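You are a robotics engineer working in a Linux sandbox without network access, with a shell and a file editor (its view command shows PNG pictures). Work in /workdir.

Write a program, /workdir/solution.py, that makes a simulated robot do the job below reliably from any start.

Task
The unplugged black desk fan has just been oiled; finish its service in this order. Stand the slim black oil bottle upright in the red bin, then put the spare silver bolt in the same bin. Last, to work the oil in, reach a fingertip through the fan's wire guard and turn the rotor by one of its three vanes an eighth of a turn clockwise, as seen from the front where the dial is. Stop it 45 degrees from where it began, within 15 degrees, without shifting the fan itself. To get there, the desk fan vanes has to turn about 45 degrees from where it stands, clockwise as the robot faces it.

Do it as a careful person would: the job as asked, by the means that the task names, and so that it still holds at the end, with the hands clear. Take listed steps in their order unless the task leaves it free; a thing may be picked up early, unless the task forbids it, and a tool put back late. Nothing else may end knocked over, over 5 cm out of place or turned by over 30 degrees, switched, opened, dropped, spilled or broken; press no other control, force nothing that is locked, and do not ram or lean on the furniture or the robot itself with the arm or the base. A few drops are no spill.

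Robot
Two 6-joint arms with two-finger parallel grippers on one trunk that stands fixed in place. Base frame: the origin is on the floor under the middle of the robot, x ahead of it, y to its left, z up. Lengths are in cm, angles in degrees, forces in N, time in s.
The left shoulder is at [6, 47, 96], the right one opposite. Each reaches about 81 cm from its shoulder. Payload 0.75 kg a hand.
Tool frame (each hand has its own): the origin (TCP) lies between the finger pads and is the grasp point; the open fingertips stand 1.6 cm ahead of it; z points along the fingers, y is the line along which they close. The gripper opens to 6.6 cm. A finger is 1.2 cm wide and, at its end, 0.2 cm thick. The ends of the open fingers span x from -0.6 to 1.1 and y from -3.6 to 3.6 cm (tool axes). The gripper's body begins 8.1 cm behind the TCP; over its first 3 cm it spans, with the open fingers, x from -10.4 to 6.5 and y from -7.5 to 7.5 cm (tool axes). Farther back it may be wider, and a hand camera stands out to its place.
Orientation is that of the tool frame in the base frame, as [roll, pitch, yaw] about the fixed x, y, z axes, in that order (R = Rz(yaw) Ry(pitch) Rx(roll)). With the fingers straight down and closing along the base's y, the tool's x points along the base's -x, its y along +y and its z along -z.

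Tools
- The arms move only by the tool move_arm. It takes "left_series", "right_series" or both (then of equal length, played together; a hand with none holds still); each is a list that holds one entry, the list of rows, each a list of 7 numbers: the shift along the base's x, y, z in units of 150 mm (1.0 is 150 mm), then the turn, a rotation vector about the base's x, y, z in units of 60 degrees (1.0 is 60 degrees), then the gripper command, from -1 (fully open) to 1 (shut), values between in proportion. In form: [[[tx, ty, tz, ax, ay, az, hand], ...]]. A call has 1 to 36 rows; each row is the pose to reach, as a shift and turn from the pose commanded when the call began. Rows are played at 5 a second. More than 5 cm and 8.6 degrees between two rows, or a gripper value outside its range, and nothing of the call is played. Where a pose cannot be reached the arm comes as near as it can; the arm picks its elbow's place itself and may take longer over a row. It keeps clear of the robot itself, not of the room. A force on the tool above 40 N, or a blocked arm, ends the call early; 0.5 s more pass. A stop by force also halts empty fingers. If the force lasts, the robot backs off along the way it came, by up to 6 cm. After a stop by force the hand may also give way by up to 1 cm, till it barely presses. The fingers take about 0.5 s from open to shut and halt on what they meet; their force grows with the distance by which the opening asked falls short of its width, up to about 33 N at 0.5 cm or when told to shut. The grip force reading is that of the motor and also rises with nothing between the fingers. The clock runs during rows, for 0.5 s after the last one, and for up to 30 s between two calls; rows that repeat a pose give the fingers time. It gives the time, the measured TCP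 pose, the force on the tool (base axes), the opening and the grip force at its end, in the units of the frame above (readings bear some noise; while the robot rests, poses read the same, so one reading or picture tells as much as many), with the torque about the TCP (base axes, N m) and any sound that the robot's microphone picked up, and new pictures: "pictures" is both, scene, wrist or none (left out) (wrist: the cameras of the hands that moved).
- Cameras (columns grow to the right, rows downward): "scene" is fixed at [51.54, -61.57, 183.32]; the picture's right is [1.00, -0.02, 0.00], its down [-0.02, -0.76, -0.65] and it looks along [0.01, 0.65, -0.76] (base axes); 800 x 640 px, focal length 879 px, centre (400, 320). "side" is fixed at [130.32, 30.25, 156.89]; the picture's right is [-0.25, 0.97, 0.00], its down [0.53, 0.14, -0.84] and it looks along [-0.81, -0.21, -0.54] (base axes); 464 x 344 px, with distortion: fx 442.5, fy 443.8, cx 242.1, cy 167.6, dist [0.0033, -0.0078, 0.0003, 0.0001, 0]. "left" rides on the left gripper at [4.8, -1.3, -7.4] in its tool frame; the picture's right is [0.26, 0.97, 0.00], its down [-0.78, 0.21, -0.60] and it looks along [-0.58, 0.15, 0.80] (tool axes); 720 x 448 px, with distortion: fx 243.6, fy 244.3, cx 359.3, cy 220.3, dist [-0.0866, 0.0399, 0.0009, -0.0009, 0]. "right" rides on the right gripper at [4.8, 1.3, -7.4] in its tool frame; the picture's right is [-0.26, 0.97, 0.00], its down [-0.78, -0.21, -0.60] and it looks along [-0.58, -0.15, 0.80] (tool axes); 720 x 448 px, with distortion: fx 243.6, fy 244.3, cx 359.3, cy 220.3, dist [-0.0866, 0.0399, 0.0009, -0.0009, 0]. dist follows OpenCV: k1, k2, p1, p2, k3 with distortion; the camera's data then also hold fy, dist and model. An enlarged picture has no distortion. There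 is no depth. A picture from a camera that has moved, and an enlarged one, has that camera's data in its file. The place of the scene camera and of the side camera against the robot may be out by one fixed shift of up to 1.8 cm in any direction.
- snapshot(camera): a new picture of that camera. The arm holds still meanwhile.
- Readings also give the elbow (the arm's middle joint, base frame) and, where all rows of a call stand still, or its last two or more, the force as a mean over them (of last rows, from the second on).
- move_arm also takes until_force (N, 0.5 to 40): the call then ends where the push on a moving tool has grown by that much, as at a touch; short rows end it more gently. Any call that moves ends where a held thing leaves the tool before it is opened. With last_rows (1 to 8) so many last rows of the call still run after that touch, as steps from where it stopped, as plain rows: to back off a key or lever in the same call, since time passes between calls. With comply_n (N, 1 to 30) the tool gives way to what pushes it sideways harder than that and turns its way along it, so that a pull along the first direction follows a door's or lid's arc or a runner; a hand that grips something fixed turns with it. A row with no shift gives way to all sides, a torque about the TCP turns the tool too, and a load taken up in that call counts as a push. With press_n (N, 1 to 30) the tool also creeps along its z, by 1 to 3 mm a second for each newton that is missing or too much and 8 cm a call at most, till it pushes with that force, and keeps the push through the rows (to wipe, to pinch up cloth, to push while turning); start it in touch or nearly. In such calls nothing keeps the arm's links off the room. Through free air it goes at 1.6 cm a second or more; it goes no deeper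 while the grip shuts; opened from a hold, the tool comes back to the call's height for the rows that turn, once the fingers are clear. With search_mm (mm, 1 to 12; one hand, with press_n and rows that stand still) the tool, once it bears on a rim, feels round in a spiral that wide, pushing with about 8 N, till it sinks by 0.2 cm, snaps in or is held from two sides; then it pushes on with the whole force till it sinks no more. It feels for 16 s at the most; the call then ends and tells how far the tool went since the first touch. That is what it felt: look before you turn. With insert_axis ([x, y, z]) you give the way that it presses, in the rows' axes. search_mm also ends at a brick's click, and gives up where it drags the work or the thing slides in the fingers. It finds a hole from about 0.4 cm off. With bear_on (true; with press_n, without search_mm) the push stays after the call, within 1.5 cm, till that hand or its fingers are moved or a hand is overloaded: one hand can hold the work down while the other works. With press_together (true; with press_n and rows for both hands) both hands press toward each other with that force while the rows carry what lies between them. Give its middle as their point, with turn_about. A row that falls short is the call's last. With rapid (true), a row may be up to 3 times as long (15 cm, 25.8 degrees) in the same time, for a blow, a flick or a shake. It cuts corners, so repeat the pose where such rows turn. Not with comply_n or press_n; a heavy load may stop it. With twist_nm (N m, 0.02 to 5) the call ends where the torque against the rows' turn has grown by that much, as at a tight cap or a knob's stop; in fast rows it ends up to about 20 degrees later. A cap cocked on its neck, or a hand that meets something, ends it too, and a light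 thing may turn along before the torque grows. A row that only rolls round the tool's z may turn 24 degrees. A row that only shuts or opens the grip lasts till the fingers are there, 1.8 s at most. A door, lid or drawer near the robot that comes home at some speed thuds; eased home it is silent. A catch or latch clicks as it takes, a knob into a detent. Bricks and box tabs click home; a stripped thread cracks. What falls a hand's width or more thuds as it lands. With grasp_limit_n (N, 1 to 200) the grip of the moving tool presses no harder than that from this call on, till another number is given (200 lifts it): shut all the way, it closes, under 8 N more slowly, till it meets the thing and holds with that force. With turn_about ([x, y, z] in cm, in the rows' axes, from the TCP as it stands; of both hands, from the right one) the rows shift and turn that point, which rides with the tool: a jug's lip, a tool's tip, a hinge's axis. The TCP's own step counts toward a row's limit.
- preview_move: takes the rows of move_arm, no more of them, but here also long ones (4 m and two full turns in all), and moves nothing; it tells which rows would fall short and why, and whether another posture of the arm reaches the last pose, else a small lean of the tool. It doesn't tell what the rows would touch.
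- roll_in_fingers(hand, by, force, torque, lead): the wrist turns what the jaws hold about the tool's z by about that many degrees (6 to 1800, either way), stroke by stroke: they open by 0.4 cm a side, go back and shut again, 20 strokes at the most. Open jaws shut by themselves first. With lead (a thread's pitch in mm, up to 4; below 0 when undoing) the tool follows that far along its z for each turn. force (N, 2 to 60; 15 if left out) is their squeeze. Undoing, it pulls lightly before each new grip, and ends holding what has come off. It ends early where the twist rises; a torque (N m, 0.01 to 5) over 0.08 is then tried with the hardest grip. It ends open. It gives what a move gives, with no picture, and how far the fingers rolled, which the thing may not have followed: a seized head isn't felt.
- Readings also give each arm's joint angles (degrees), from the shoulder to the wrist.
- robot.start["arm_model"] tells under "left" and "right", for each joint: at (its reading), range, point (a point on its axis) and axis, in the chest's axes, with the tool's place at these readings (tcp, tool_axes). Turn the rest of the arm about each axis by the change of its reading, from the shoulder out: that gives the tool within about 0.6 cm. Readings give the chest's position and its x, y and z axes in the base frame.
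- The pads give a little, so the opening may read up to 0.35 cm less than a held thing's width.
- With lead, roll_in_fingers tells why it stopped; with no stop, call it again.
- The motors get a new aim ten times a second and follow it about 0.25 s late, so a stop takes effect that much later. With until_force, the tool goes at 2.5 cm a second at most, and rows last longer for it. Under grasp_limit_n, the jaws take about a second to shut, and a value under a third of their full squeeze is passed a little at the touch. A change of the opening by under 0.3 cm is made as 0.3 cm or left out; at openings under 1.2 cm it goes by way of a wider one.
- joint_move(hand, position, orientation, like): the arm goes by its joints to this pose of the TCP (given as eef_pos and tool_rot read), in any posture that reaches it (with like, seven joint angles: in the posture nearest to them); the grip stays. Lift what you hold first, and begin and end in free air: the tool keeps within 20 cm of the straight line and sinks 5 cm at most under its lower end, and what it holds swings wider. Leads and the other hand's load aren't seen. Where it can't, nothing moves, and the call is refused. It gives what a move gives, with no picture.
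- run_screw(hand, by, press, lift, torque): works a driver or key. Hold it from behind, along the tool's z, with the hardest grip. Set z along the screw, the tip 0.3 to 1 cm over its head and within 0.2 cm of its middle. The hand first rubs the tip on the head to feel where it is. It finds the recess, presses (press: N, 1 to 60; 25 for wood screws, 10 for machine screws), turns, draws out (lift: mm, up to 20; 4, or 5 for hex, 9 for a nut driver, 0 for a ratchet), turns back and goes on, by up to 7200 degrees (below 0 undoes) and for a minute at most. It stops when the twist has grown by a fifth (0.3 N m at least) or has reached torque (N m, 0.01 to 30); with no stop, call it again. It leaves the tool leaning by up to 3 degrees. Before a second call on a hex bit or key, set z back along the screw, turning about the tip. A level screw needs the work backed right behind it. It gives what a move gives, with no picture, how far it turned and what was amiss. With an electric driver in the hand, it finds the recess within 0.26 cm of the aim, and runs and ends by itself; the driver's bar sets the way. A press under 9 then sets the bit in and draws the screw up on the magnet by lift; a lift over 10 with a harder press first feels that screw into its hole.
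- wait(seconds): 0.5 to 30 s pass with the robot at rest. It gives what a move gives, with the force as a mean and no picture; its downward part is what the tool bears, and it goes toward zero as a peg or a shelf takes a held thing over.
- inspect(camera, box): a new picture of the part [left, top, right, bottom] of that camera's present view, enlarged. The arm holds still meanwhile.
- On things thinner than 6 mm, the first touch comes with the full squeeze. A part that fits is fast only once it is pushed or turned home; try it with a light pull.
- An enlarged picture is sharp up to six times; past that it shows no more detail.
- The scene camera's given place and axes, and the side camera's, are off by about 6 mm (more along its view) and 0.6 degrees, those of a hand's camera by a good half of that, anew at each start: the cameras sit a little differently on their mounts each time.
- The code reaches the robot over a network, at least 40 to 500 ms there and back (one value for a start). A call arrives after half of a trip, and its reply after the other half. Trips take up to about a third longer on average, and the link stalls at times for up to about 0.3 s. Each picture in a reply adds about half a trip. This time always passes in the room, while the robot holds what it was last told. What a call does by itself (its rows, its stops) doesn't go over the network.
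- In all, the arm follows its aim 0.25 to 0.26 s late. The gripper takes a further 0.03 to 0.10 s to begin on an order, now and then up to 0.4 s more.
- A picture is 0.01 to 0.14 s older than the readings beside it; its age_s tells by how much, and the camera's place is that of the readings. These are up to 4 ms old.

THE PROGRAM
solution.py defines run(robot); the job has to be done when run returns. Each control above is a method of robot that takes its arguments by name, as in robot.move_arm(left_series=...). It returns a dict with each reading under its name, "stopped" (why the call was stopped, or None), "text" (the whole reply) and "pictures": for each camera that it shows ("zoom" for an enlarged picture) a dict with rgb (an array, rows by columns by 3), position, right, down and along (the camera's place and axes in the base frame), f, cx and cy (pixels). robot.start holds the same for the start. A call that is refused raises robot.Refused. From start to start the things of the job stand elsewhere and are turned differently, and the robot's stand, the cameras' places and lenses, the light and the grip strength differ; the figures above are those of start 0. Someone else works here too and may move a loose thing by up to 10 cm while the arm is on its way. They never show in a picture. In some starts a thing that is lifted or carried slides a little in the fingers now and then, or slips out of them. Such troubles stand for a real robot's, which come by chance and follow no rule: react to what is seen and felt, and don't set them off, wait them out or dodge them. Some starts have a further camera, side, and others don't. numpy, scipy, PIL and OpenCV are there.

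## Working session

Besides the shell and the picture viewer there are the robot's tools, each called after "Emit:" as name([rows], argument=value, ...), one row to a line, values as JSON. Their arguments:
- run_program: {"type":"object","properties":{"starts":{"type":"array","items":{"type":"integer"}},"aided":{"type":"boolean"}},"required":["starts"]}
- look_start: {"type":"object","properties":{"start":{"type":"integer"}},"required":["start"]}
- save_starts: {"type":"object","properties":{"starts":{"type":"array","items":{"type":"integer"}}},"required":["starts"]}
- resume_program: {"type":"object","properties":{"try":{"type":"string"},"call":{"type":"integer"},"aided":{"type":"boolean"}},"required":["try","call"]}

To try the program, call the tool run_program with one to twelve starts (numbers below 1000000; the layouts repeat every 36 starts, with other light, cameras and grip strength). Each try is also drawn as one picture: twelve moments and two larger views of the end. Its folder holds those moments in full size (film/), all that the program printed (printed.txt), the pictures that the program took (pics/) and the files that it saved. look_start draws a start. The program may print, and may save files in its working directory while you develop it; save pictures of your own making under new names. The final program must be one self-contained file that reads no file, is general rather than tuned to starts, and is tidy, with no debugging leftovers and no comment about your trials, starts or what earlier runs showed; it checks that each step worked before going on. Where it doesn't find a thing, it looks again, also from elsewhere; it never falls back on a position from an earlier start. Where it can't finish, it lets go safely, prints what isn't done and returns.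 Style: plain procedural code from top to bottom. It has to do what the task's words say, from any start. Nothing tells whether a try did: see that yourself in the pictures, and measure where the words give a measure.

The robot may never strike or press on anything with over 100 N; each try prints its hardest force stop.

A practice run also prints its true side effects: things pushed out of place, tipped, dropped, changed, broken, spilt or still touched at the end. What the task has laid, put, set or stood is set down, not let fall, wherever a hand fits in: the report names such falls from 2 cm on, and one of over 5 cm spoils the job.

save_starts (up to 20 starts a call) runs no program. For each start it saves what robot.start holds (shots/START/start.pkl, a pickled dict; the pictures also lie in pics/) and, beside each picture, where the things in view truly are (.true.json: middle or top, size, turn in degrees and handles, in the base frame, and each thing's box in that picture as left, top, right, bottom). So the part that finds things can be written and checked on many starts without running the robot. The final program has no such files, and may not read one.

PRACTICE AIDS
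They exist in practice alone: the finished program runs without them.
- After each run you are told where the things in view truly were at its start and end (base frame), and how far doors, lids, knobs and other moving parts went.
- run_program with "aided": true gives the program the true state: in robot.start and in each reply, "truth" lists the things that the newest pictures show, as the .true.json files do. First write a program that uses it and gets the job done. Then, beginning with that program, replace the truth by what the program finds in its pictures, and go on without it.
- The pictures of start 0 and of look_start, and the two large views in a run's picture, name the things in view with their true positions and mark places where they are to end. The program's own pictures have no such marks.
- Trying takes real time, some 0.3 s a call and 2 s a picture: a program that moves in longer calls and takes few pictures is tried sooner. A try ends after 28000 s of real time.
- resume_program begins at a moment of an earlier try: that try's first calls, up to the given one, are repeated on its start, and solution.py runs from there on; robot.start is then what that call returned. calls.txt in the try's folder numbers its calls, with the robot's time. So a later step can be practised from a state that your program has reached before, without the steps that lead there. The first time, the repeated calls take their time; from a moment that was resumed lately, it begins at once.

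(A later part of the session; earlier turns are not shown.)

```bash
cd /workdir; cat src/f_plan.py src/g_look.py
```

```text
# ---------------------------------------------------------------- planning
# 'world' holds the pose of each thing that has been found. A 'hold' is a thing's middle and axis in the tool frame,
# and a 'load' is the name of a held thing with its hold.

RODS = {"bottle": dict(radius=1.75, half=5.2, grip=(0.3, 0, 0.2), along=(0.2, 0.5), opening=(5.2, 6.6), slope=50,
                       widths=(2.7, 3.9), slide=2, rise=0, looks=(14, 6), near=0.04, easy=1.0, above=9.5, gap=0),
        "bolt": dict(radius=0.85, half=2.2, grip=(0.32, 0, 0.85), along=(-0.3, 0.9), opening=(2.4, 3.4), slope=24,
                     widths=(0.5, 2.1), slide=0, rise=3, looks=(10, 4.5), near=0.15, easy=1.6, above=8.5, gap=3.6)}
AIMS = [(30, 50), (0, 50), (0, 180)]  # Middles and spans of the tool's two leans and of its spin.
LONGEST_FALL = 4.5
STANDING = 6.5
TOWARD_CAMERA = unit((4.5, 0, -7.6))
BLOCKED = 10
FOOT_TO_RIM = np.array([-3.6, 0, 26.5])
CART = np.array([48, 30, 97.5])  # Beyond this corner, to the left and below, may stand the cart at the table's end.
OTHER_HAND = {"left": (35, -20, 121), "right": (36, 20, 124)}  # Where it rests while this one works.

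# Balls (x, y, z, radius) that fill a finger, counted from its pad, and the rest of the hand.
FINGER_BALLS = np.array([(0.3, 0.2, 1.1, 0.5), (-0.35, 0.65, -0.5, 0.55), (0.7, 0.65, -0.5, 0.55),
                         (-0.8, 1.2, -2.5, 0.9), (0.8, 1.2, -2.5, 0.9), (-1.3, 1.8, -5, 1.3), (0.3, 1.8, -5, 1.3),
                         (2, 1.8, -5, 1.3), (0, 2, -7.5, 2.2), (0, 1.9, -10, 2.5)])
HAND_BALLS = np.array([(0, 0, -11, 4), (0, 0, -15, 3.6), (0, 0, -20, 3.6), (-5, 0, -12, 2), (-8.6, 0, -11.3, 3),
                       (5, 0, -8.3, 1.9)])


def hand_balls(opening):
    finger = FINGER_BALLS + [0, opening / 2, 0, 0]
    return np.r_[finger, finger * [1, -1, 1, 1], HAND_BALLS]


def box_distance(a, b):
    return np.hypot(np.maximum(a, 0), np.maximum(b, 0)) + np.minimum(np.maximum(a, b), 0)


def distance(name, pose, points):
    """How far points are from a thing; the foot stands for the whole fan."""
    x, y, z = np.moveaxis((points - pose[0]) @ pose[1], -1, 0)
    if name == "bin":
        wall = box_distance(np.abs(x) - BIN[0] + 0.15, np.abs(y) - BIN[1] + 0.15)
        return box_distance(np.abs(wall) - 0.15, z - BIN[2])
    if name == "foot":
        guard = box_distance(np.abs(x - FOOT_TO_RIM[0]) - 1.5, np.hypot(y, z - FOOT_TO_RIM[2]) - 10.5) - 3
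        columns = [box_distance(np.hypot(x - at, y) - r, z - height)
                   for at, r, height in ((0, 10.3, 1.5), (-6.3, 3.5, 5.7), (6, 7, 34))]
        return np.min([guard] + columns, 0)
    return np.sqrt(x * x + y * y + np.maximum(np.abs(z) - RODS[name]["half"], 0) ** 2) - RODS[name]["radius"]


def tight(room):
    """Falls from 1 toward 0 as room grows, and is BLOCKED or more where next to none is left."""
    return np.where(room > 0.2, np.exp(-np.abs(room)), BLOCKED + 20 * (0.2 - room))


def strain(arm, world, q, opening, load=None, landing=False, care=1):
    """How near the arm, and its load, come to limits and things; more 'care' asks for more room."""
    elbow, wrist, p, R = linkage(arm, q)
    balls = hand_balls(opening)
    forearm = wrist[..., None, :] + np.c_[[0.2, 0.4, 0.65]] * (elbow - wrist)[..., None, :]
    centres = [placed(balls[:, :3], p, R), forearm]
    radii, may_land = np.r_[balls[:, 3], 3.6, 3.6, 3], np.r_[balls[:, 2] > -1, 0, 0, 0]
    if load:
        rod, (middle, axis) = RODS[load["name"]], load["hold"]
        core = middle[..., None, :] + np.c_[np.linspace(-1, 1, 5)] * rod["half"] * axis[..., None, :]
        centres.append(placed(core, p, R))
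        radii, may_land = np.r_[radii, [rod["radius"]] * 5], np.r_[may_land, [1] * 5]
    centres = np.concatenate(centres, -2)
    total = tight(joint_margin(arm, q) / 9)
    over_table = box_distance(TABLE_FRONT - 2 - centres[..., 0], centres[..., 2] - TABLE)
    total += tight((over_table - radii + 4 * landing * may_land).min(-1) / 0.8 / care)
    total += tight((norm(centres - OTHER_HAND[arm["hand"]]) - 11 - radii).min(-1) / 0.7 / care)
    total += tight((norm(np.maximum((CART - centres) * [1, 1, -1], 0)) - radii).min(-1) / 0.7 / care)
    for name, weight, scale in (("foot", 1, 1.3), ("bin", 1, 0.8), ("bottle", 2, 1), ("bolt", 1, 0.7)):
        if name in world:
            total += weight * tight((distance(name, world[name], centres) - radii).min(-1) / scale / care)
    return total


def without(world, name):
    return {key: value for key, value in world.items() if key != name}


def apply(R, v):
    return (R @ v[..., None])[..., 0]


def aimed(arm, point, out, side, spin):
    """A tool rotation: leaning from straight down, away from the shoulder and sideways, then spun about the fingers."""
    to_point = point - arm["shoulder"]
    lean = turn(np.stack([side, -out, 0 * out], -1))
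    return about(Z, angle(to_point[..., 1], to_point[..., 0])) @ lean @ about(Y, 180) @ about(Z, spin)


def taking(arm, name, middle, axis, along, *aim):
    """The tool pose that closes the fingers squarely on a thing, 'along' from its middle, and the hold that gives."""
    R = aimed(arm, middle, *aim)
    closing = unit(np.cross(R[..., 2], axis) + 1e-9)
    closing = closing * np.where((closing * R[..., 1]).sum(-1, keepdims=True) < 0, -1, 1)
    R = np.stack([np.cross(closing, R[..., 2]), closing, R[..., 2]], -1)
    held_axis = apply(np.swapaxes(R, -1, -2), axis)
    hold = RODS[name]["grip"] - along[..., None] * held_axis, held_axis
    return (middle - apply(R, hold[0]), R), hold


def leaving(arm, world, name, hold, in_bin, u, v, gap, *aim):
    """The tool pose that leaves a thing at (u, v) in the bin or on the table; its middle, axis and fall to rest."""
    p, frame = (world["bin"][0] + 0.3 * Z, world["bin"][1]) if in_bin else (TABLE * Z, np.eye(3))
    point, up = p + np.stack([u, v, 0 * u], -1) @ frame.T, frame[:, 2]
    R = aimed(arm, point, *aim)
    axis = apply(R, hold[1])
    if name == "bottle":
        R = turn(unit(np.cross(axis, up) + 1e-9) * np.degrees(np.arccos((axis @ up).clip(-1, 1)))[..., None]) @ R
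        axis, rest, fall = 0 * axis + up, STANDING, 0 * gap
    else:
        rest, fall = RODS[name]["radius"], gap + 2.3 * np.abs(axis @ up)
    middle = point + (rest + fall)[..., None] * up
    return (middle - apply(R, hold[0]), R), middle, axis, fall


def backed(name, pose, far):
    """A tool pose on the way to or from a thing: along the fingers for the bottle, steeply for the bolt."""
    return pose[0] + np.expand_dims(far, -1) * unit(RODS[name]["rise"] * Z - pose[1][..., 2]), pose[1]


def station_cost(arm, world, name, pose, hold, takes, gap=0):
    """How tight it is to take a thing or leave it at a tool pose, and to come and go with it and without."""
    R, rod = pose[1], RODS[name]
    empty = inverse(arm, *backed(name, pose, np.c_[[0, 2.5, 5, 8, 12]]))
    laden = inverse(arm, *raised(pose, np.c_[[0, 0.27, 0.6, 1]] * (rod["above"] - gap)))
    cost = np.r_[strain(arm, world, empty, rod["opening"][takes], landing=True),
                 strain(arm, world, laden, rod["widths"][1], dict(name=name, hold=hold), landing=True)].max(0)
    if takes:
        slope = np.degrees(np.arccos(-R[..., 2, 2].clip(-1, 1)))
        cost += 2.5 * R[..., 2, 1] ** 2 + 0.1 * (slope / rod["slope"]) ** 3
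        cost += tight((0.95 - np.abs(hold[1][:, 2])) / 0.03)
    if takes and name == "bottle":  # The hand comes from the cap's side, and its camera sees the bottle's flanks.
        cost += BLOCKED * (hold[1][:, 2] > 0.3) + tight((0.75 - hold[1] @ TOWARD_CAMERA) / 0.04)
    return cost


def swing_cost(arm, name, hold, first, last):
    """How far the joints have to go between two postures, and how far the bottle would tip on that way."""
    R = linkage(arm, first + np.reshape([0.25, 0.5, 0.75], (3, 1, 1)) * (last - first))[3]
    tipping = 1 - apply(R, hold[1])[..., 2].mean(0)
    return 0.2 * (np.abs(last - first).max(-1) / 180) ** 2 + 3 * tipping * (name == "bottle")


def leaving_cost(arm, world, name, pose, hold, gap, fall):
    falling = 0.1 * gap + 0.25 * fall ** 2 + tight(4 * (LONGEST_FALL - fall))
    return station_cost(arm, world, name, pose, hold, False, gap) + falling


def spots_in_bin(name):
    """Middles and spans of u, v and the gap."""
    return [(0, 4.2), (0, 6.4), (RODS[name]["gap"] / 2,) * 2]


def hindrance(arms, world, name):
    """A function of the bottle's spot in the bin: by how much it makes it harder to leave the bolt there afterwards."""
    if name != "bottle":
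        return None
    arm, hold, others = arms["left"], (np.array(RODS["bolt"]["grip"]), X), without(without(world, name), "bolt")

    def cost(x):
        pose, _, _, fall = leaving(arm, world, "bolt", hold, True, *x.T)
        return leaving_cost(arm, others, "bolt", pose, hold, x[:, 2], fall)

    x, costs = search(cost, *np.array(spots_in_bin("bolt") + AIMS).T, 20000, 6, 300)
    balls = hand_balls(RODS["bolt"]["opening"][0])
    centres = placed(balls[:, :3], *leaving(arm, world, "bolt", hold, True, *x.T)[0])
    grid = [np.linspace(-span, span, 17) for _, span in spots_in_bin(name)[:2]]
    spots = placed(np.stack(np.meshgrid(*grid, STANDING, indexing="ij"), -1), *world["bin"])
    room = (distance(name, (spots[..., None, :], np.eye(3)), centres) - balls[:, 3]).min(-1)
    extra = (costs + 2 * tight(room / 1.2)).min(-1)
    return RegularGridInterpolator(grid, np.minimum(extra - extra.min(), 3))


def plan_carry(arm, world, name, partner=None, hold=None, hinders=None):
    """Choose a hold, unless one is given, and a spot: in the bin, or on the table for the partner arm to take over."""
    others, rod = without(world, name), RODS[name]
    spots = [(TABLE_FRONT + 8, 5), (0, 15), (0, 0)] if partner else spots_in_bin(name)
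    middle, span = np.array([rod["along"]] + AIMS + spots + AIMS + [rod["along"]] + AIMS).T

    def carry(x):
        taken, held = arm["pose"], hold
        if hold is None:
            taken, held = taking(arm, name, world[name][0], world[name][1][:, 2], *x.T[:4])
        return taken, held, *leaving(arm, world, name, held, partner is None, *x.T[4:10])

    def cost(x):
        taken, held, pose, place, axis, fall = carry(x)
        total = leaving_cost(arm, others, name, pose, held, x[:, 6], fall)
        total += swing_cost(arm, name, held, inverse(arm, *taken), inverse(arm, *pose))
        if hold is None:
            total += station_cost(arm, others, name, taken, held, True) + 0.02 * (x[:, 0] - rod["along"][0]) ** 2
            total += 0.05 * rod["slide"] * x[:, 0]
        if partner:
            if name == "bolt":
                place, axis = place - fall[:, None] * Z, unit(axis * [1, 1, 0] + 1e-9)
            total += station_cost(partner, others, name, *taking(partner, name, place, axis, *x.T[10:]), True)
            total += 0.5 * tight((place[:, 0] - TABLE_FRONT - 2.5) / 1.5) + 0.15 * fall ** 2
        elif hinders:
            total += hinders(x[:, 4:6])
        return total

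    (x, *_), costs = search(cost, middle, span, 4000, 100, 250)
    _, _, pose, place, axis, fall = carry(x)
    R = np.eye(3) if name == "bottle" else about(Z, angle(axis[1], axis[0])) @ LYING
    return dict(name=name, arm=arm, partner=partner, cost=costs[0], grip=x[:4], spot=pose, gap=x[6], fall=fall,
                rest=on_table(name, (place, R)))


def roomy(arm, world, q, load):
    """The cost of a place in free air. An empty hand is to stay high. A load is to stay low and over the table,
    with room to slide in the fingers, and the bottle upright."""
    opening = max(arm["width"], arm["opening"])
    p, R = linkage(arm, q)[2:]
    if load is None:
        return strain(arm, world, q, opening, care=2.5) + 0.1 * np.maximum(TABLE + 17 - p[..., 2], 0)
    name, (middle, axis) = load["name"], load["hold"]
    cost = strain(arm, world, q, opening, dict(name=name, hold=(middle - RODS[name]["slide"] * axis, axis)), care=2.5)
    middle, axis = p + R @ middle, R @ axis
    cost += 0.2 * np.maximum(TABLE_FRONT + 4 - middle[..., 0], 0) + 0.05 * (middle[..., 2] - TABLE)
    return cost + 2 * (1 - axis[..., 2]) * (name == "bottle")


def plan_way(arm, world, goal, load):
    """Joint angles along a way to the goal that bows out, early and late, so as to ease its tightest places."""
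    share = np.linspace(0, 1, 49)[1:, None, None]

    def path(bows):
        bow = (1 - share) ** 2 * bows[:, :6] + share ** 2 * bows[:, 6:]
        return arm["q"] + share * (goal - arm["q"]) + 8 * share * (1 - share) * bow

    def cost(bows):
        return (roomy(arm, world, path(bows), load) ** 6).mean(0) ** (1 / 6) + 5e-5 * (bows ** 2).sum(1)

    span = np.minimum(np.abs(goal - arm["q"]).max(), [25, 30, 30, 40, 40, 40] * 2)
    return path(search(cost, np.zeros(12), span, 400, 40)[0][:1])[1::2, 0]


# ---------------------------------------------------------------- looking and travelling

SEEN = {"bin": 0.3, "foot": 0.09, "bottle": 0.25, "bolt": 0.25}  # The least score at which a thing counts as seen.

# Places from which a hand camera surveys the table: position, heading, tilt and spin. The first is the arm's rest.
LOOKOUTS = {"left": [(38, 19, 115, -35, 26, 0), (52, 17, 111, -35, 42, 160), (45, 3, 112, -48, 20, 0)],
            "right": [(38, -19, 113, 15, 34, 0), (47, -20, 109, 30, 45, -160), (42, -34, 112, 25, 15, 0)]}


def travel(robot, arm, world, goal, load=None):
    """Go round the things to a posture. With a load it goes in legs, and ends if the load gives way in the fingers."""
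    width = arm["width"]
    for _ in range(3):
        for leg in np.array_split(plan_way(arm, world, goal, load), 3 if load else 1):
            ran = play(robot, arm, leg)
            if load and abs(arm["width"] - width) > 0.5:
                return False
            if not ran:
                break
        if ran:
            return True
    return False


def stand_off(robot, arm, world, place):
    """Take the open hand to a lookout."""
    goal = inverse(arm, np.array(place[:3], float), about(Z, place[3]) @ about(Y, 180 - place[4]) @ about(Z, place[5]))
    if np.abs(goal - arm["q"]).max() > 4:
        travel(robot, arm, world, goal)
    if arm["opening"] < OPEN:
        play(robot, arm, [arm["q"]], opening=OPEN, hold=2)


def fixed_views(robot, shifts):
    """New pictures of the fixed cameras, each with the shift that brings it into line with the arms."""
    return [{**carried(robot.snapshot(camera=camera)["pictures"][camera], shift, np.eye(3)), "name": camera}
            for camera, shift in shifts.items()]


def near(reach, yaw):
    """The span in which to search for a thing that rests on the table."""
    return reach, 0.3, yaw, 0.3


def on_table(name, pose):
    (p, R), height = levelled(name, pose)
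    return np.r_[p[:2], TABLE + height], np.eye(3) if name == "foot" else R


def agreed_fit(views, world, name):
    """Fit a thing in each view. The pose on which the fits agree, and their joint score.
    The fixed cameras are brought into line by the bin, so its place is taken from the first view that shows it well."""
    fits = [(pose, score) for pose, score in (refit(view, world, name, near(3.5, 12)) for view in views) if score > 0]
    if not fits:
        return None, 0
    places, scores = np.array([pose[0] for pose, _ in fits]), np.array([score for _, score in fits])
    groups = scores * (norm(places - places[:, None]) < (5 if name == "bin" else 1.8))
    weights = groups[np.argmax(groups.sum(1))]
    p, R = fits[np.argmax(weights > weights.sum() / (len(views) + 2))][0]
    return (p if name == "bin" else np.average(places, 0, weights), R), weights.sum()


def likelihood(world, name, pose, last):
    """Things mostly stay where they last were, and seldom leave the bin."""
    if last is None:
        return 1
    if norm(pose[0] - last[0]) < 2:
        return 1.4
    return 0.6 if in_bin({**world, name: last}, name) and not in_bin({**world, name: pose}, name) else 1


def find(views, world, name, last=None):
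    """Look for a thing all over the table; the pose that the views together support best, or None."""
    guesses = {"bin": [(0, np.eye(3), 180, 6000)],
               "foot": [(0, np.eye(3), 1, 3000)],
               "bolt": [(0.85, LYING, 180, 20000)],
               "bottle": [(STANDING, np.eye(3), 1, 6000), (1.75, LYING, 180, 8000)]}[name]
    candidates = []
    for view in views:
        for height, R, yaw, count in guesses:
            guess = np.array([62, -5, TABLE + height]), R
            candidates.append(fit_thing(unhidden(view, world, name), name, guess, near((16, 38), yaw), count))
        if last is not None:
            candidates.append(refit(view, {**world, name: on_table(name, last)}, name, near(4, 20)))
        if name == "bolt" and "bin" in world:
            inside = {**world, name: (world["bin"][0] + 1.1 * Z, LYING)}
            candidates.append(refit(view, inside, name, near(7, 180), 4000))
    best, most, tried = None, SEEN[name], []
    for pose, score in sorted(candidates, key=lambda candidate: -candidate[1]):
        if score < 0.03 or any(norm(pose[0] - p) < 3 for p in tried):
            continue
        tried.append(pose[0])
        for flip in (0, 180) if name in RODS and pose[1][2, 2] < 0.7 else (0,):
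            fit, support = agreed_fit(views, {**world, name: (pose[0], about(Z, flip) @ pose[1])}, name)
            if support and support * likelihood(world, name, fit, last) > most:
                best, most = fit, support * likelihood(world, name, fit, last)
    return best and on_table(name, best)


def locate(views, world, shifts):
    """The things that the views show. The bin serves to bring the fixed cameras into line with the first view."""
    found = {}
    for name in ("bin", "foot", "bottle", "bolt"):
        pose = find(views, found, name, world.get(name))
        if pose is not None:
            found[name] = pose
        for k, view in enumerate(views):
            if pose is not None and name == "bin" and "name" in view:
                fit, score = refit(view, found, name, near(4, 12))
                shift = (pose[0] - fit[0]) * (score > 0.35)
                views[k], shifts[view["name"]] = carried(view, shift, np.eye(3)), shifts[view["name"]] + shift
    return found


def survey(robot, arms, shifts, world):
    """Find the things anew with all cameras. While one is missing, look from other places as well.
    A bolt that was laid in the bin and shows nowhere else lies hidden behind the wall or the bottle."""
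    views = []
    for k in range(3):
        for hand, arm in arms.items():
            stand_off(robot, arm, world, LOOKOUTS[hand][k])
        views = [look(robot, arm) for arm in arms.values()] + (views or fixed_views(robot, shifts))
        found = locate(views, world, shifts)
        world.update(found)
        if len(found) == 4:
            break
    for hand, arm in arms.items():
        stand_off(robot, arm, world, LOOKOUTS[hand][0])
    for name in set(world) - set(found) - ({"bolt"} if in_bin(world, "bolt") else set()):
        del world[name]
```

```bash
cd /workdir; cat src/h_true.py src/h_xhold.py src/i_carry.py
```

```text
# ---------------------------------------------------------------- calibrating the arms on the fan's guard
# The errors are nine for each arm (six joints and the shoulder's place) and three for the fan (x, y and its turn).

ERROR_SIZES = np.array([2, 0.5, 0.5, 5, 2.5, 3, 1, 0.6, 1] * 2 + [4, 4, 3])
ARM_ERRORS = {"left": slice(0, 9), "right": slice(9, 18)}

# Places from which a hand camera looks at the guard, in unlike postures. Headings count from the way to the fan.
GUARD_VIEWS = {"left": [(32, 3, 108, 45, 85, 70), (46, 4, 124, 25, 85, -150), (47, 2, 123, -5, 75, 10),
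                        (46, 6, 105, -50, 65, -65), (46, 4, 110, -55, 100, -90)],
               "right": [(47, -23, 113, 20, 25, 15), (47, -47, 112, 15, 70, 115), (47, -19, 120, 65, 90, 95),
                         (47, -33, 124, -35, 85, 145), (46, -14, 109, -10, 90, 125)]}


def expected_guard(sight, errors):
    """The guard's pose in the tool frame, if the readings have these errors."""
    error = errors[ARM_ERRORS[sight["arm"]["hand"]]]
    p, R = linkage(sight["arm"], sight["q"] + error[:6])[2:]
    return (sight["rim"] + errors[18:] * [1, 1, 0] - p - error[6:]) @ R, R.T @ about(Z, errors[20])


def misfit(sight, errors, with_roll=True):
    """How far the guard is seen from where it is expected, in units of the usual scatter."""
    p, R = expected_guard(sight, errors)
    twist = turn_vector(R.T @ sight["guard"][1])
    return np.r_[(sight["guard"][0] - p) / 0.2, with_roll * wrap(twist[0], WIRE_PITCH) / 0.8, twist[1:] / 1.2]


def explain_sights(sights):
    """The errors that account for the sights of the guard, or None if too few of them agree."""
    def residuals(x, chosen, with_roll):
        return np.concatenate([misfit(sights[k], x, with_roll) for k in chosen] + [x / ERROR_SIZES])

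    errors, agreed = 0 * ERROR_SIZES, []
    for pivot_share in (1, 0, 0.5, 1):
        for k, sight in enumerate(sights):
            if k not in agreed:
                guess = expected_guard(sight, errors)
                pivot = guess[0] + pivot_share * (sight["view"]["position"] - guess[0])
                guard, score = find_guard(sight["view"], guess, pivot)
                if score > sight["score"]:
                    sight.update(guard=guard, score=score)
        clear = [k for k, sight in enumerate(sights) if sight["score"] > 0.3]
        for with_roll, loss in ((False, "soft_l1"), (True, "cauchy")):
            errors = least_squares(residuals, errors, loss=loss, f_scale=2, args=(clear, with_roll)).x
        agreed = [k for k in clear if norm(misfit(sights[k], errors)) < 6]
        if len(agreed) == len(sights):
            break
    hands = [sights[k]["arm"]["hand"] for k in agreed]
    return errors if min(map(hands.count, ARM_ERRORS)) >= 3 else None


def calibrate_arms(robot, arms, world):
    """Correct both arms' readings, so that they and the fan agree. False if the guard was not seen well enough."""
    rim, sights = world["foot"][0] + FOOT_TO_RIM, []
    for hand, arm in arms.items():
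        for x, y, z, facing, tilt, spin in GUARD_VIEWS[hand]:
            stand_off(robot, arm, world, (x, y, z, facing + angle(rim[1] - y, rim[0] - x), tilt, spin))
            sights.append(dict(view=take_picture(robot, arm), q=arm["q"], arm=arm, rim=rim, score=0))
        stand_off(robot, arm, world, LOOKOUTS[hand][0])
    errors = explain_sights(sights)
    if errors is None:
        return False
    for hand, arm in arms.items():
        joints, shift = np.split(errors[ARM_ERRORS[hand]], [6])
        arm.update(offset=joints, shift=shift, shoulder=arm["shoulder"] + shift,
                   q=arm["q"] + joints, aim=arm["aim"] + joints)
        arm["pose"] = linkage(arm, arm["q"])[2:]
    return True


# ---------------------------------------------------------------- the hold on a thing

def holding(arm, name):
    low, high = RODS[name]["widths"]
    return low < arm["width"] < high


def held_pose(arm, hold):
    p, R = arm["pose"]
    side = unit(np.cross(Y, hold[1]))
    return p + R @ hold[0], R @ np.column_stack([side, np.cross(hold[1], side), hold[1]])


def hold_of(arm, pose):
    """The hold on a thing at a pose, once the fingers have centred it."""
    p, R = arm["pose"]
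    return R.T @ (pose[0] - p) * [1, 0, 1], unit(R.T @ pose[1][:, 2] * [1, 0, 1])


def flank_pixels(view, middle, axis):
    """The two halves of the bottle's outline in the picture of the hand that holds it, for many holds."""
    h, rim = np.linspace(-STANDING, STANDING, 40), np.array([0.1, 0.3, 0.55, 0.8])
    r = np.interp(h, *BOTTLE_PROFILE.T)
    height = ((view["position"] - middle) * axis).sum(-1, keepdims=True)
    toward = view["position"] - middle - height * axis
    a = np.degrees(np.arccos(np.clip((r + np.gradient(r, h) * (height - h)) / norm(toward)[:, None], -1, 1)))
    a = np.c_[a[:, :1] * rim, a, a[:, -1:] * rim[::-1] + 180 * (height > STANDING) * (1 - rim[::-1])]
    r, h = (np.pad(v, len(rim), "edge")[:, None] for v in (r, h))
    frame = np.stack([unit(toward), unit(np.cross(axis, toward)), axis], -1)
    return project(view, placed(r * heading(np.array([-a, a])) + h * Z, middle, frame))


def see_hold(view, hold, label, swing, slides, shifts):
    """The hold that the bottle's outline and label show, and where on the bottle the label is then seen.
    From the given hold it may have swung between the pads, slid along its axis and shifted across it."""
    maps = edge_maps(view["rgb"], view["free"])
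    field = edge_field(maps, 3) + edge_field(maps, 1.5)
    grey = cv2.GaussianBlur(view["rgb"].max(2).astype(np.float32), (0, 0), 2)
    light = np.clip(8 * grey / np.float32(np.percentile(grey, 85)) - 3.5, -1, 1) * view["free"]
    low, high = np.transpose([(-swing, swing), slides, shifts, (-0.2, 0.2), (-0.03, 0.03)])
    grip = np.array(RODS["bottle"]["grip"])

    def holds(x):
        R = about(Y, x[:, 0])
        axis = R @ hold[1]
        middle = grip + R @ (hold[0] - grip) - x[:, [1]] * axis + x[:, [2]] * np.cross(Y, axis)
        return middle + x[:, [3]] * Y, axis + x[:, [4]] * Y

    def lightness(pixels):
        left, right = pixels[:, :, 4:30, None]
        return np.nan_to_num(sample(light, left + (right - left) * np.c_[np.linspace(0.05, 0.95, 10)]))

    def cost(x):
        pixels = flank_pixels(view, *holds(x))
        normals = unit(np.gradient(pixels, axis=2) + 1e-9)[..., ::-1] * [-1, 1]
        a, b = (edge_response(field, *flank) for flank in zip(pixels, normals))
        match = (label * lightness(pixels)).sum((1, 2)) / (10 + np.sum(label))
        return 0.7 * ((x / (high - low)) ** 2).sum(1) - (a + b + np.minimum(a, b)).mean(1) - 2.5 * match

    best = search(cost, (low + high) / 2, (high - low) / 2, 3000, 50)[0][:1]
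    return tuple(v[0] for v in holds(best * [1, 1, 1, 0, 0])), lightness(flank_pixels(view, *holds(best))).clip(0)


def has_slid(robot, arm, load):
    """Whether the load has left the fingers, or the bottle has slid or swung in them; its new hold is then noted."""
    if not holding(arm, load["name"]):
        take_reading(arm, robot.wait(seconds=1))
    if load["name"] == "bolt" or arm["width"] < EMPTY:
        return arm["width"] < EMPTY
    view, (middle, axis) = take_picture(robot, arm), load["hold"]
    reach = np.array((-2, 4) if holding(arm, "bottle") else (3, 6.8)) - (RODS["bottle"]["grip"] - middle) @ axis
    hold, _ = see_hold(view, load["hold"], load["label"], 35, np.maximum(reach, (-0.5, 0.5)), (-0.75, 0.75))
    slid = hold[1] @ axis < cosd(5) or norm(hold[0] - middle) > 1.2
    if slid:
        load["hold"] = hold
    return slid


# ---------------------------------------------------------------- bottle and bolt

def touch_down(robot, arm, pose, low):
    """Creep down toward a height over a pose. Returns the height at which the hand is held up, or None."""
    heights, stops, held_up = [arm["pose"][0][2] - pose[0][2]], 0, False
    for aim in np.linspace(heights[0], low, int(abs(heights[0] - low) / 0.4) + 2)[1:]:
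        stops += not play(robot, arm, [inverse(arm, *raised(pose, aim))], learn=0)
        heights.append(arm["pose"][0][2] - pose[0][2])
        held_up = stops > 1 or (heights[-1] > aim + 1 and heights[-3:][0] - heights[-1] < 0.25)
        if held_up:
            break
    play(robot, arm, [arm["q"]], learn=0, ease=True)
    return heights[-1] if held_up else None


def pinch_low(robot, arm, pose):
    """Narrow the fingers at a pose on the table. A leaning hand sinks meanwhile, to keep its lower fingertip down."""
    width = arm["width"]
    for opening, final in ((2.2, 2.2), (1.5, 0.8)):
        sink = 0.45 + abs(pose[1][2, 1]) * (width - final) / 2
        play(robot, arm, [inverse(arm, *raised(pose, -sink))], opening=opening, hold=1, learn=0)


def let_go(robot, arm, name):
    """Open a little and draw back."""
    play(robot, arm, [arm["q"]], opening=max(arm["opening"], RODS[name]["opening"][0]), hold=3, learn=0)
    pose = arm["pose"]
    move(robot, arm, backed(name, pose, 4), step=0.7, learn=0)
    move(robot, arm, backed(name, pose, 12), step=1.5)


def route(plan):
    return plan["name"], plan["arm"]["hand"], plan["partner"] and plan["partner"]["hand"]


def choose_plan(arms, world, name, tried):
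    """The best way to the bin: straight there, or by way of a spot on the table if both legs are then easier."""
    def burden(plan):
        return plan["cost"] + tried.count(route(plan))

    hinders = hindrance(arms, world, name)
    plans = [plan_carry(arm, world, name, hinders=hinders) for arm in arms.values()]
    for arm, partner, limit in (("right", "left", RODS[name]["easy"]), ("left", "left", 5), ("left", "right", 6)):
        if min(map(burden, plans)) > limit:
            relay = plan_carry(arms[arm], world, name, arms[partner])
            onward = plan_carry(arms[partner], {**world, name: relay["rest"]}, name, hinders=hinders)
            plans.append({**relay, "cost": max(relay["cost"], onward["cost"]) + 0.3})
    return min((plan for plan in plans if plan["cost"] < BLOCKED), key=burden, default=None)


def still_there(robot, arm, world, name):
    """Find a thing more exactly with the hand's camera. False if it does not show where it was."""
    pose, score = refit(look(robot, arm), world, name, near(2.5, 20), 1500, shaded=True)
    if score < RODS[name]["near"] or norm(pose[0] - world[name][0]) > 2:
        return False
    world[name] = on_table(name, pose)
    return True


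def grip_and_lift(robot, arm, name, pose):
    """Shut the fingers on a thing at a pose and lift it clear of the table. Returns the load, or None."""
    load = dict(name=name, hold=hold_of(arm, pose))
    play(robot, arm, [arm["q"]], opening=0, hold=3, learn=0)
    if not holding(arm, name):
        return None
    if name == "bottle":
        load["hold"], load["label"] = see_hold(take_picture(robot, arm), load["hold"], 0, 2, (-0.1, 0.1), (-1.2, 1))
    for _ in range(2):
        move(robot, arm, raised(arm["pose"], 3), step=0.7, learn=0)
        if not has_slid(robot, arm, load):
            break
    return load if arm["width"] > EMPTY else None


def pick_up(robot, plan, world, name, confirmed):
    """Close in on a thing look by look, grip it and lift it. Returns the load, or None.
    A thing whose place two surveys have 'confirmed' is taken even if the hand's own camera misses it."""
    arm, rod = plan["arm"], RODS[name]

    def grip_pose():
        return taking(arm, name, world[name][0], world[name][1][:, 2], *plan["grip"])[0]

    far, close = rod["looks"]
    arrived = travel(robot, arm, world, inverse(arm, *backed(name, grip_pose(), far)))
    if not (arrived and (still_there(robot, arm, world, name) or confirmed)):
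        return None
    ready = (move(robot, arm, backed(name, grip_pose(), close), step=1.2, opening=rod["opening"][1])
             and (still_there(robot, arm, world, name) or confirmed)
             and move(robot, arm, backed(name, grip_pose(), 2), step=0.7))
    if ready and name == "bolt":
        height = touch_down(robot, arm, grip_pose(), -2) or 0
        ready = height < 0.7 + abs(arm["pose"][1][2, 1]) * arm["width"] / 2
        if ready:
            pinch_low(robot, arm, raised(grip_pose(), height))
    elif ready:
        ready = move(robot, arm, grip_pose(), step=0.5)
    load = grip_and_lift(robot, arm, name, world[name]) if ready else None
    if load is None:
        let_go(robot, arm, name)
    return load


def watch(robot, arms, shifts, arm):
    """What the other hand's camera and the fixed ones see of a hand at work."""
    return [look(robot, other) for other in arms.values() if other is not arm] + fixed_views(robot, shifts)


def bin_moved(views, shifts, world):
    """Whether the bin now stands elsewhere; if so, its new pose is noted."""
    pose = find(views, {}, "bin", world["bin"])
    if pose is None:
        return False
    swing = wrap(turn_vector(pose[1] @ world["bin"][1].T)[2], 180)
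    if norm(pose[0] - world["bin"][0]) < 1.2 and abs(swing) < 7:
        return False
    world.update(locate(views, world, shifts))
    return True


def put_down(robot, arms, shifts, plan, world, load):
    """Carry the load to its spot and set it down, planning anew whenever it slides in the fingers.
    If the bin will not take it, it goes on the table."""
    arm, name = plan["arm"], load["name"]
    for partner in [plan["partner"]] * 6 + [arm] * 3:
        world.pop(name, None)
        if arm["width"] < EMPTY:
            return
        plan = plan_carry(arm, world, name, partner, load["hold"], hindrance(arms, world, name))
        if plan["cost"] > BLOCKED and partner is not arm:
            continue
        spot = plan["spot"]
        over = raised(spot, 4 if partner else RODS[name]["above"] - plan["gap"])
        there = travel(robot, arm, world, inverse(arm, *over), load)
        if has_slid(robot, arm, load) or not there:
            continue
        if partner is None and bin_moved(watch(robot, arms, shifts, arm), shifts, world):
            continue
        height = touch_down(robot, arm, spot, -3 if name == "bottle" or partner else -1) or 0
        seated = partner or height < min(2.5, LONGEST_FALL - plan["fall"])
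        if seated and (name == "bolt" or height < 0.6):
            break
        if seated:  # The bottle has slid by that much, and may have swung as well: lift it and look again.
            load["hold"] = load["hold"][0] - height * load["hold"][1], load["hold"][1]
        move(robot, arm, over, step=0.8, learn=0)
    else:
        touch_down(robot, arm, arm["pose"], -15)
    world[name] = held_pose(arm, load["hold"])
    let_go(robot, arm, name)


def is_put_away(world, name):
    return in_bin(world, name) and (name == "bolt" or world[name][1][2, 2] > 0.9)


def fill_bin(robot, arms, shifts, world):
    """Bring first the bottle, then the bolt into the bin, and see after each carry how the things stand."""
    tried, last_seen = [], np.zeros(3)
    while True:
        survey(robot, arms, shifts, world)
        name = "bolt" if is_put_away(world, "bottle") else "bottle"
        if is_put_away(world, name):
            return
        for needed, words in (("bin", "red bin"), ("foot", "fan"), (name, name)):
            if needed not in world:
                raise Trouble("no camera shows the " + words)
        if len(tried) == 16:
            raise Trouble("the %s is still not in the bin after many tries" % name)
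        plan = choose_plan(arms, world, name, tried)
        if plan is None:
            raise Trouble("neither arm has room to bring the %s to the bin" % name)
        tried.append(route(plan))
        confirmed, last_seen = norm(world[name][0] - last_seen) < 1, world[name][0]
        load = pick_up(robot, plan, world, name, confirmed)
        if load is not None:
            put_down(robot, arms, shifts, plan, world, load)
```

```bash
cd /workdir; cat src/j_rotor.py src/z_run.py
```

```text
# ---------------------------------------------------------------- the rotor
# One finger of the open hand goes in flat through the guard's shoulder, between its front and its rim.

TIP = np.array([0.37, 3.37, 1.61])
FINGER = np.array([0, -sind(14.7), cosd(14.7)])
ACROSS = np.cross(FINGER, X)
DEEP, SHALLOW = 2.55, 2.15  # The fingertip eases out as it sweeps, so that it does not bear on the vane's slope.
WANTED = 45
# Angles from a vane's middle at which the finger goes in and at which it pushes: clockwise on the vane's slope,
# and anticlockwise against its edge.
ONWARD, BACK = (12, -8.5), (-42, -36)


def upright(fan):
    """The fan's pose without the roll about its shaft, which the like wires leave open."""
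    return fan[0], fan[1] @ about(X, -angle(fan[1][2, 1], fan[1][2, 2]))


def reaching(fan, a, depth):
    """The tool pose that has the fingertip 'depth' inside the guard at angle a, in the middle of the slightly
    twelve-sided gap. The wrist trails: clear of the table low down, and within reach high up."""
    p, frame = upright(fan)
    gap = -2.77 * X + (11.76 + 0.12 * cosd(12 * a)) * outward(a)
    x, z = -outward(a + 90), unit(X - outward(a))
    R = np.column_stack([x, np.cross(z, x), z]) @ about(ACROSS, np.interp(a, (-50, 0, 12, 36), (15, 0, 0, -25)))
    return p + frame @ (gap + R @ (depth * FINGER - TIP)), frame @ R


def face_fan(robot, arms, shifts, world):
    """Look at the fan from the front. Returns its pose and the angle of a vane."""
    for offset, facing in (((-31, -4, 1.5), 15), ((-34, -9, -3), 25), ((-28, 3, 5), 0)):
        if "foot" in world:
            guess = world["foot"][0] + FOOT_TO_RIM
            stand_off(robot, arms["right"], world, (*(guess + offset), facing, 34, 0))
            view = look(robot, arms["right"])
            fan, score = find_guard(view, (guess, np.eye(3)), guess)
            vane, contrast = vane_angle(view, upright(fan))
            if score > 0.25 and contrast > 0.25:
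                return fan, vane
        survey(robot, arms, shifts, world)
    raise Trouble("the fan's guard and vanes cannot be made out")


def track_guard(robot, arm, fan, depth):
    """The fan's pose in a new picture of the hand, searched the wider the farther the finger still is from it."""
    view, tip = look(robot, arm), arm["pose"][0] + arm["pose"][1] @ TIP
    if depth < -2:
        return fit_guard(view, fan, tip, (2, 0.7), (6, 3, 2, 1.3), 300)
    return fit_guard(view, fan, tip, (0.8, 0.25), (3, 2, 1.3), 30)


def shortfall(arm, goal):
    """How far the fingertip is from where a tool pose would have it, in that pose's axes."""
    return (goal[0] - arm["pose"][0] - arm["pose"][1] @ TIP) @ goal[1] + TIP


def stroke(robot, arm, world, fan, first, last):
    """Put the fingertip through the guard at one angle, sweep it to another, and draw it out backwards.
    It is steered clear of the gap's walls, and never forced much deeper than it has got."""
    sense = np.sign(last - first)
    way = [(first, depth) for depth in (-3, -1.3, 0, 1)] + [(first + 2 * sense, 1.8)]
    way += list(np.linspace((first + 4 * sense, DEEP), (last, SHALLOW), int(abs(last - first) / 6) + 2))
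    a, depth, steer = first, -7, 0
    ran = (travel(robot, arm, world, inverse(arm, *reaching(fan, a, -14)))
           and move(robot, arm, reaching(fan, a, depth), step=1))
    for next_a, next_depth in way:
        found, score = track_guard(robot, arm, fan, depth) if ran else (fan, 0)
        if score < 0.2:
            break
        if depth > 2:
            next_depth = min(next_depth, depth + 0.3 - shortfall(arm, reaching(found, a, depth)) @ FINGER)
        fan, a, depth = found, next_a, next_depth
        p, R = goal = reaching(fan, a, depth)
        ran = move(robot, arm, (p + steer * R @ ACROSS, R), step=1 if depth < 1.5 else 0.5, learn=0.7 * (depth < 0.5))
        ran = ran and (depth < -2 or shortfall(arm, goal) @ FINGER < 0.7)
        if depth > 0.5:
            steer = np.clip(steer + 0.6 * shortfall(arm, goal) @ ACROSS, -0.4, 0.4)
    for out, back in ((1.6, 4), (0.8, 5), (-1, 5), (-4, 8), (-12, 12)):
        if out < depth:
            found, score = track_guard(robot, arm, fan, depth) if depth > 0 else (fan, 0)
            fan, a, depth = found if score > 0.2 else fan, a - sense * min(back, abs(a - first)), out
            move(robot, arm, reaching(fan, a, depth), step=0.5 if depth > -2 else 1.5, learn=0)


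def turn_rotor(robot, arms, shifts, world):
    """Turn the rotor clockwise, with further strokes if the view from the front shows that it fell short or ran on."""
    before, start = face_fan(robot, arms, shifts, world)
    arm, fan, turned = arms["right"], before, 0
    for _ in range(5):
        enter, push = ONWARD if turned < WANTED else BACK
        strokes = [(vane - turned + enter, vane - WANTED + push) for vane in start + np.array([-120, 0, 120])]
        costs = [max(strain(arm, without(world, "foot"), inverse(arm, *reaching(fan, a, depth)), OPEN)
                     for a, depth in ((first, -14), (first, DEEP), (last, SHALLOW))) for first, last in strokes]
        if min(costs) > BLOCKED:
            break
        stroke(robot, arm, world, fan, *strokes[np.argmin(costs)])
        fan, now = face_fan(robot, arms, shifts, world)
        turned = wrap(start - now - WANTED, 120) + WANTED
        if abs(turned - WANTED) < 10:
            break
    if abs(turned - WANTED) > 13:
        raise Trouble("the rotor has turned by %.0f degrees" % turned)
    if norm(fan[0] - before[0]) > 1.5:
        raise Trouble("the fan has shifted")
    return turned


# ---------------------------------------------------------------- the job

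def get_ready(robot, arms, shifts, world):
    """Find the hand cameras' places and the fan, and calibrate the arms on it."""
    pictures = robot.start["pictures"]
    for hand, arm in arms.items():
        find_mount(arm, pictures[hand])
    world.update(locate([{**pictures[camera], "name": camera} for camera in shifts], world, shifts))
    for _ in range(3):
        if "foot" in world and calibrate_arms(robot, arms, world):
            return
        survey(robot, arms, shifts, world)
    raise Trouble("the fan's guard cannot be made out")


def give_up(robot, arms, world, reason):
    """Say what is left to do, and set down whatever a hand still holds."""
    steps = ["the %s into the bin" % name for name in RODS if not is_put_away(world, name)] + ["the rotor's turn"]
    print("Not done: %s; %s." % (", ".join(steps), reason))
    for arm in arms.values():
        if arm["opening"] == 0 and arm["width"] > EMPTY:
            touch_down(robot, arm, arm["pose"], -15)
            let_go(robot, arm, "bottle" if holding(arm, "bottle") else "bolt")


def run(robot):
    arms = {hand: make_arm(robot.start, hand) for hand in ("left", "right")}
    shifts = {camera: np.zeros(3) for camera in ("scene", "side") if camera in robot.start["pictures"]}
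    world = {}
    try:
        get_ready(robot, arms, shifts, world)
        fill_bin(robot, arms, shifts, world)
        turned = turn_rotor(robot, arms, shifts, world)
        print("Done: bottle and bolt are in the bin, and the rotor has turned by %.0f degrees." % turned)
    except (Trouble, robot.Refused) as trouble:
        give_up(robot, arms, world, trouble)
```

```bash
sleep 570; cat /tmp/a.txt /tmp/b.txt | cut -c1-220
```

```text
0 [66. 21.] 120 f-15 bott:l 0.9 a0.7 / 0.5 @4,2 | bolt:r> 1.8 a0.6 / 0.8 | bolt:l 1.5 a-1.2 / 1.2 b2.6
1 [55. 13.] 121 f-20 bott:l 1.1 a0.7 / 0.6 @6,0 | bolt:r> 1.7 a-1.0 / 1.2 | bolt:l 1.4 a-1.2 / 0.6 b2.8
2 [61. 18.] 135 f-20 bott:r> 1.4 a-0.3 / 0.4 | bott:l 1.1 a0.7 / 0.7 @6,2 | bolt:r> 1.3 a0.6 / 0.8 | bolt:l 0.9 a0.6 / 0.6 b2.7
3 [57. 13.] 113 f-25 bott:r> 1.4 a-0.3 / 0.5 | bott:l 1.1 a0.7 / 0.7 @5,1 | bolt:r> 1.8 a-0.8 / 1.2 | bolt:l 1.5 a-1.2 / 0.8 b3.3
4 [61. 10.] 118 f-15 bott:r> 1.5 a-0.3 / 0.5 | bott:l 1.2 a0.7 / 0.8 @6,-0 | bolt:r> 2.2 a0.3 / 1.0 | bolt:l 1.3 a-1.1 / 0.8 b3.3
5 [58.  6.] 71 f-25 bott:r 1.0 a0.3 / 0.7 @2,-4 | bolt:r> 2.4 a-0.2 / 1.6 | bolt:l 2.0 a0.6 / 1.6 f1.9 b2.9
6 [60. 16.] 149 f-20 bott:r> 1.3 a-0.3 / 0.4 | bott:l 1.0 a0.7 / 0.6 @-0,-6 | bolt:r> 1.5 a0.6 / 0.9 | bolt:l 1.1 a0.6 / 0.7 b2.7
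7 [55.  8.] 134 f-20 bott:r 1.1 a0.7 / 0.9 @-2,-6 | bolt:r> 2.2 a-1.2 / 1.6 | bolt:l 1.9 a-1.2 / 0.7 [carry 43  high 21] b3.3
8 [60.  5.] 5 f-20 bott:r 0.9 a0.7 / 0.6 @-2,-4 | bolt:r> 2.7 a-0.2 / 1.3 | bolt:l 2.3 a-1.2 / 1.6 f2.0 [carry 111  high 20] b3.0
9 [56. 16.] 146 f-20 bott:r> 1.5 a-0.3 / 0.4 | bott:l 1.2 a0.7 / 0.8 @6,3 | bolt:r> 1.9 a-0.3 / 1.0 | bolt:l 1.1 a0.6 / 0.5 b2.6
15 [63. 15.] 3 f-15 bott:r> 1.3 a-0.3 / 0.4 | bott:l 1.0 a-0.1 / 0.8 @2,-3 | bolt:r> 1.9 a-1.2 / 0.8 | bolt:l 1.8 a-0.5 / 1.4 [carry 54 bottle 1.7] b1.7
16 [65. 17.] 151 f-20 bott:l 1.5 a0.6 / 1.0 @0,-6 | bolt:r> 1.5 a-0.9 / 0.8 | bolt:l 1.2 a-0.5 / 1.2 b3.3
17 [58. 10.] 96 f-20 bott:r> 1.2 a-0.3 / 0.5 | bott:l 0.9 a0.6 / 0.5 @5,2 | bolt:r> 1.8 a-0.2 / 1.4 | bolt:l 1.8 a0.6 / 0.9 b2.0
18 [59. 24.] 102 f-15 bott:l 0.9 a0.3 / 0.7 @5,-0 | bolt:r> 1.6 a-1.2 / 0.8 | bolt:l 1.0 a0.3 / 0.6 b2.1
19 [55. 14.] 109 f-20 bott:r> 1.5 a-0.3 / 0.5 | bott:l 1.2 a-0.3 / 0.9 @5,2 | bolt:r> 1.8 a-0.0 / 1.1 | bolt:l 1.5 a0.6 / 0.8 b2.7
20 [64.  6.] 142 f-20 bott:l 1.1 a0.7 / 0.6 @2,3 | bolt:r> 3.5 a-1.2 [to 107 foot 0.7] / 1.1 | bolt:l 2.5 a-1.2 / 2.0 f2.2 b2.9
21 [67.  7.] 93 f-20 bott:r> 2.0 a-0.3 / 0.4 | bott:l 1.8 a0.7 / 1.3 @2,2 | bolt:r> 3.2 a-1.2 / 0.8 | bolt:l 2.8 a-1.2 / 2.3 f2.1 b1.9
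22 [58. 20.] 107 f-20 bott:l 1.1 a0.2 / 0.7 @5,0 | bolt:r> 1.5 a0.4 / 0.9 | bolt:l 1.2 a0.6 / 0.8 b2.9
23 [56. 16.] 146 f-15 bott:l 1.1 a0.7 / 0.7 @5,3 | bolt:r> 1.5 a0.6 / 0.9 | bolt:l 1.0 a0.6 / 0.5 b2.7
24 [56.  5.] 78 f-20 bott:r 1.0 a0.7 / 0.8 @4,-4 | bolt:r 2.2 a-1.2 / 2.1 f1.9 [carry 39 joint 1.8] b3.7
25 [61. 11.] 155 f-20 bott:l 1.2 a0.7 / 0.8 @1,-6 | bolt:r> 1.7 a0.6 / 1.1 | bolt:l 1.4 a0.6 / 0.8 b3.4
```

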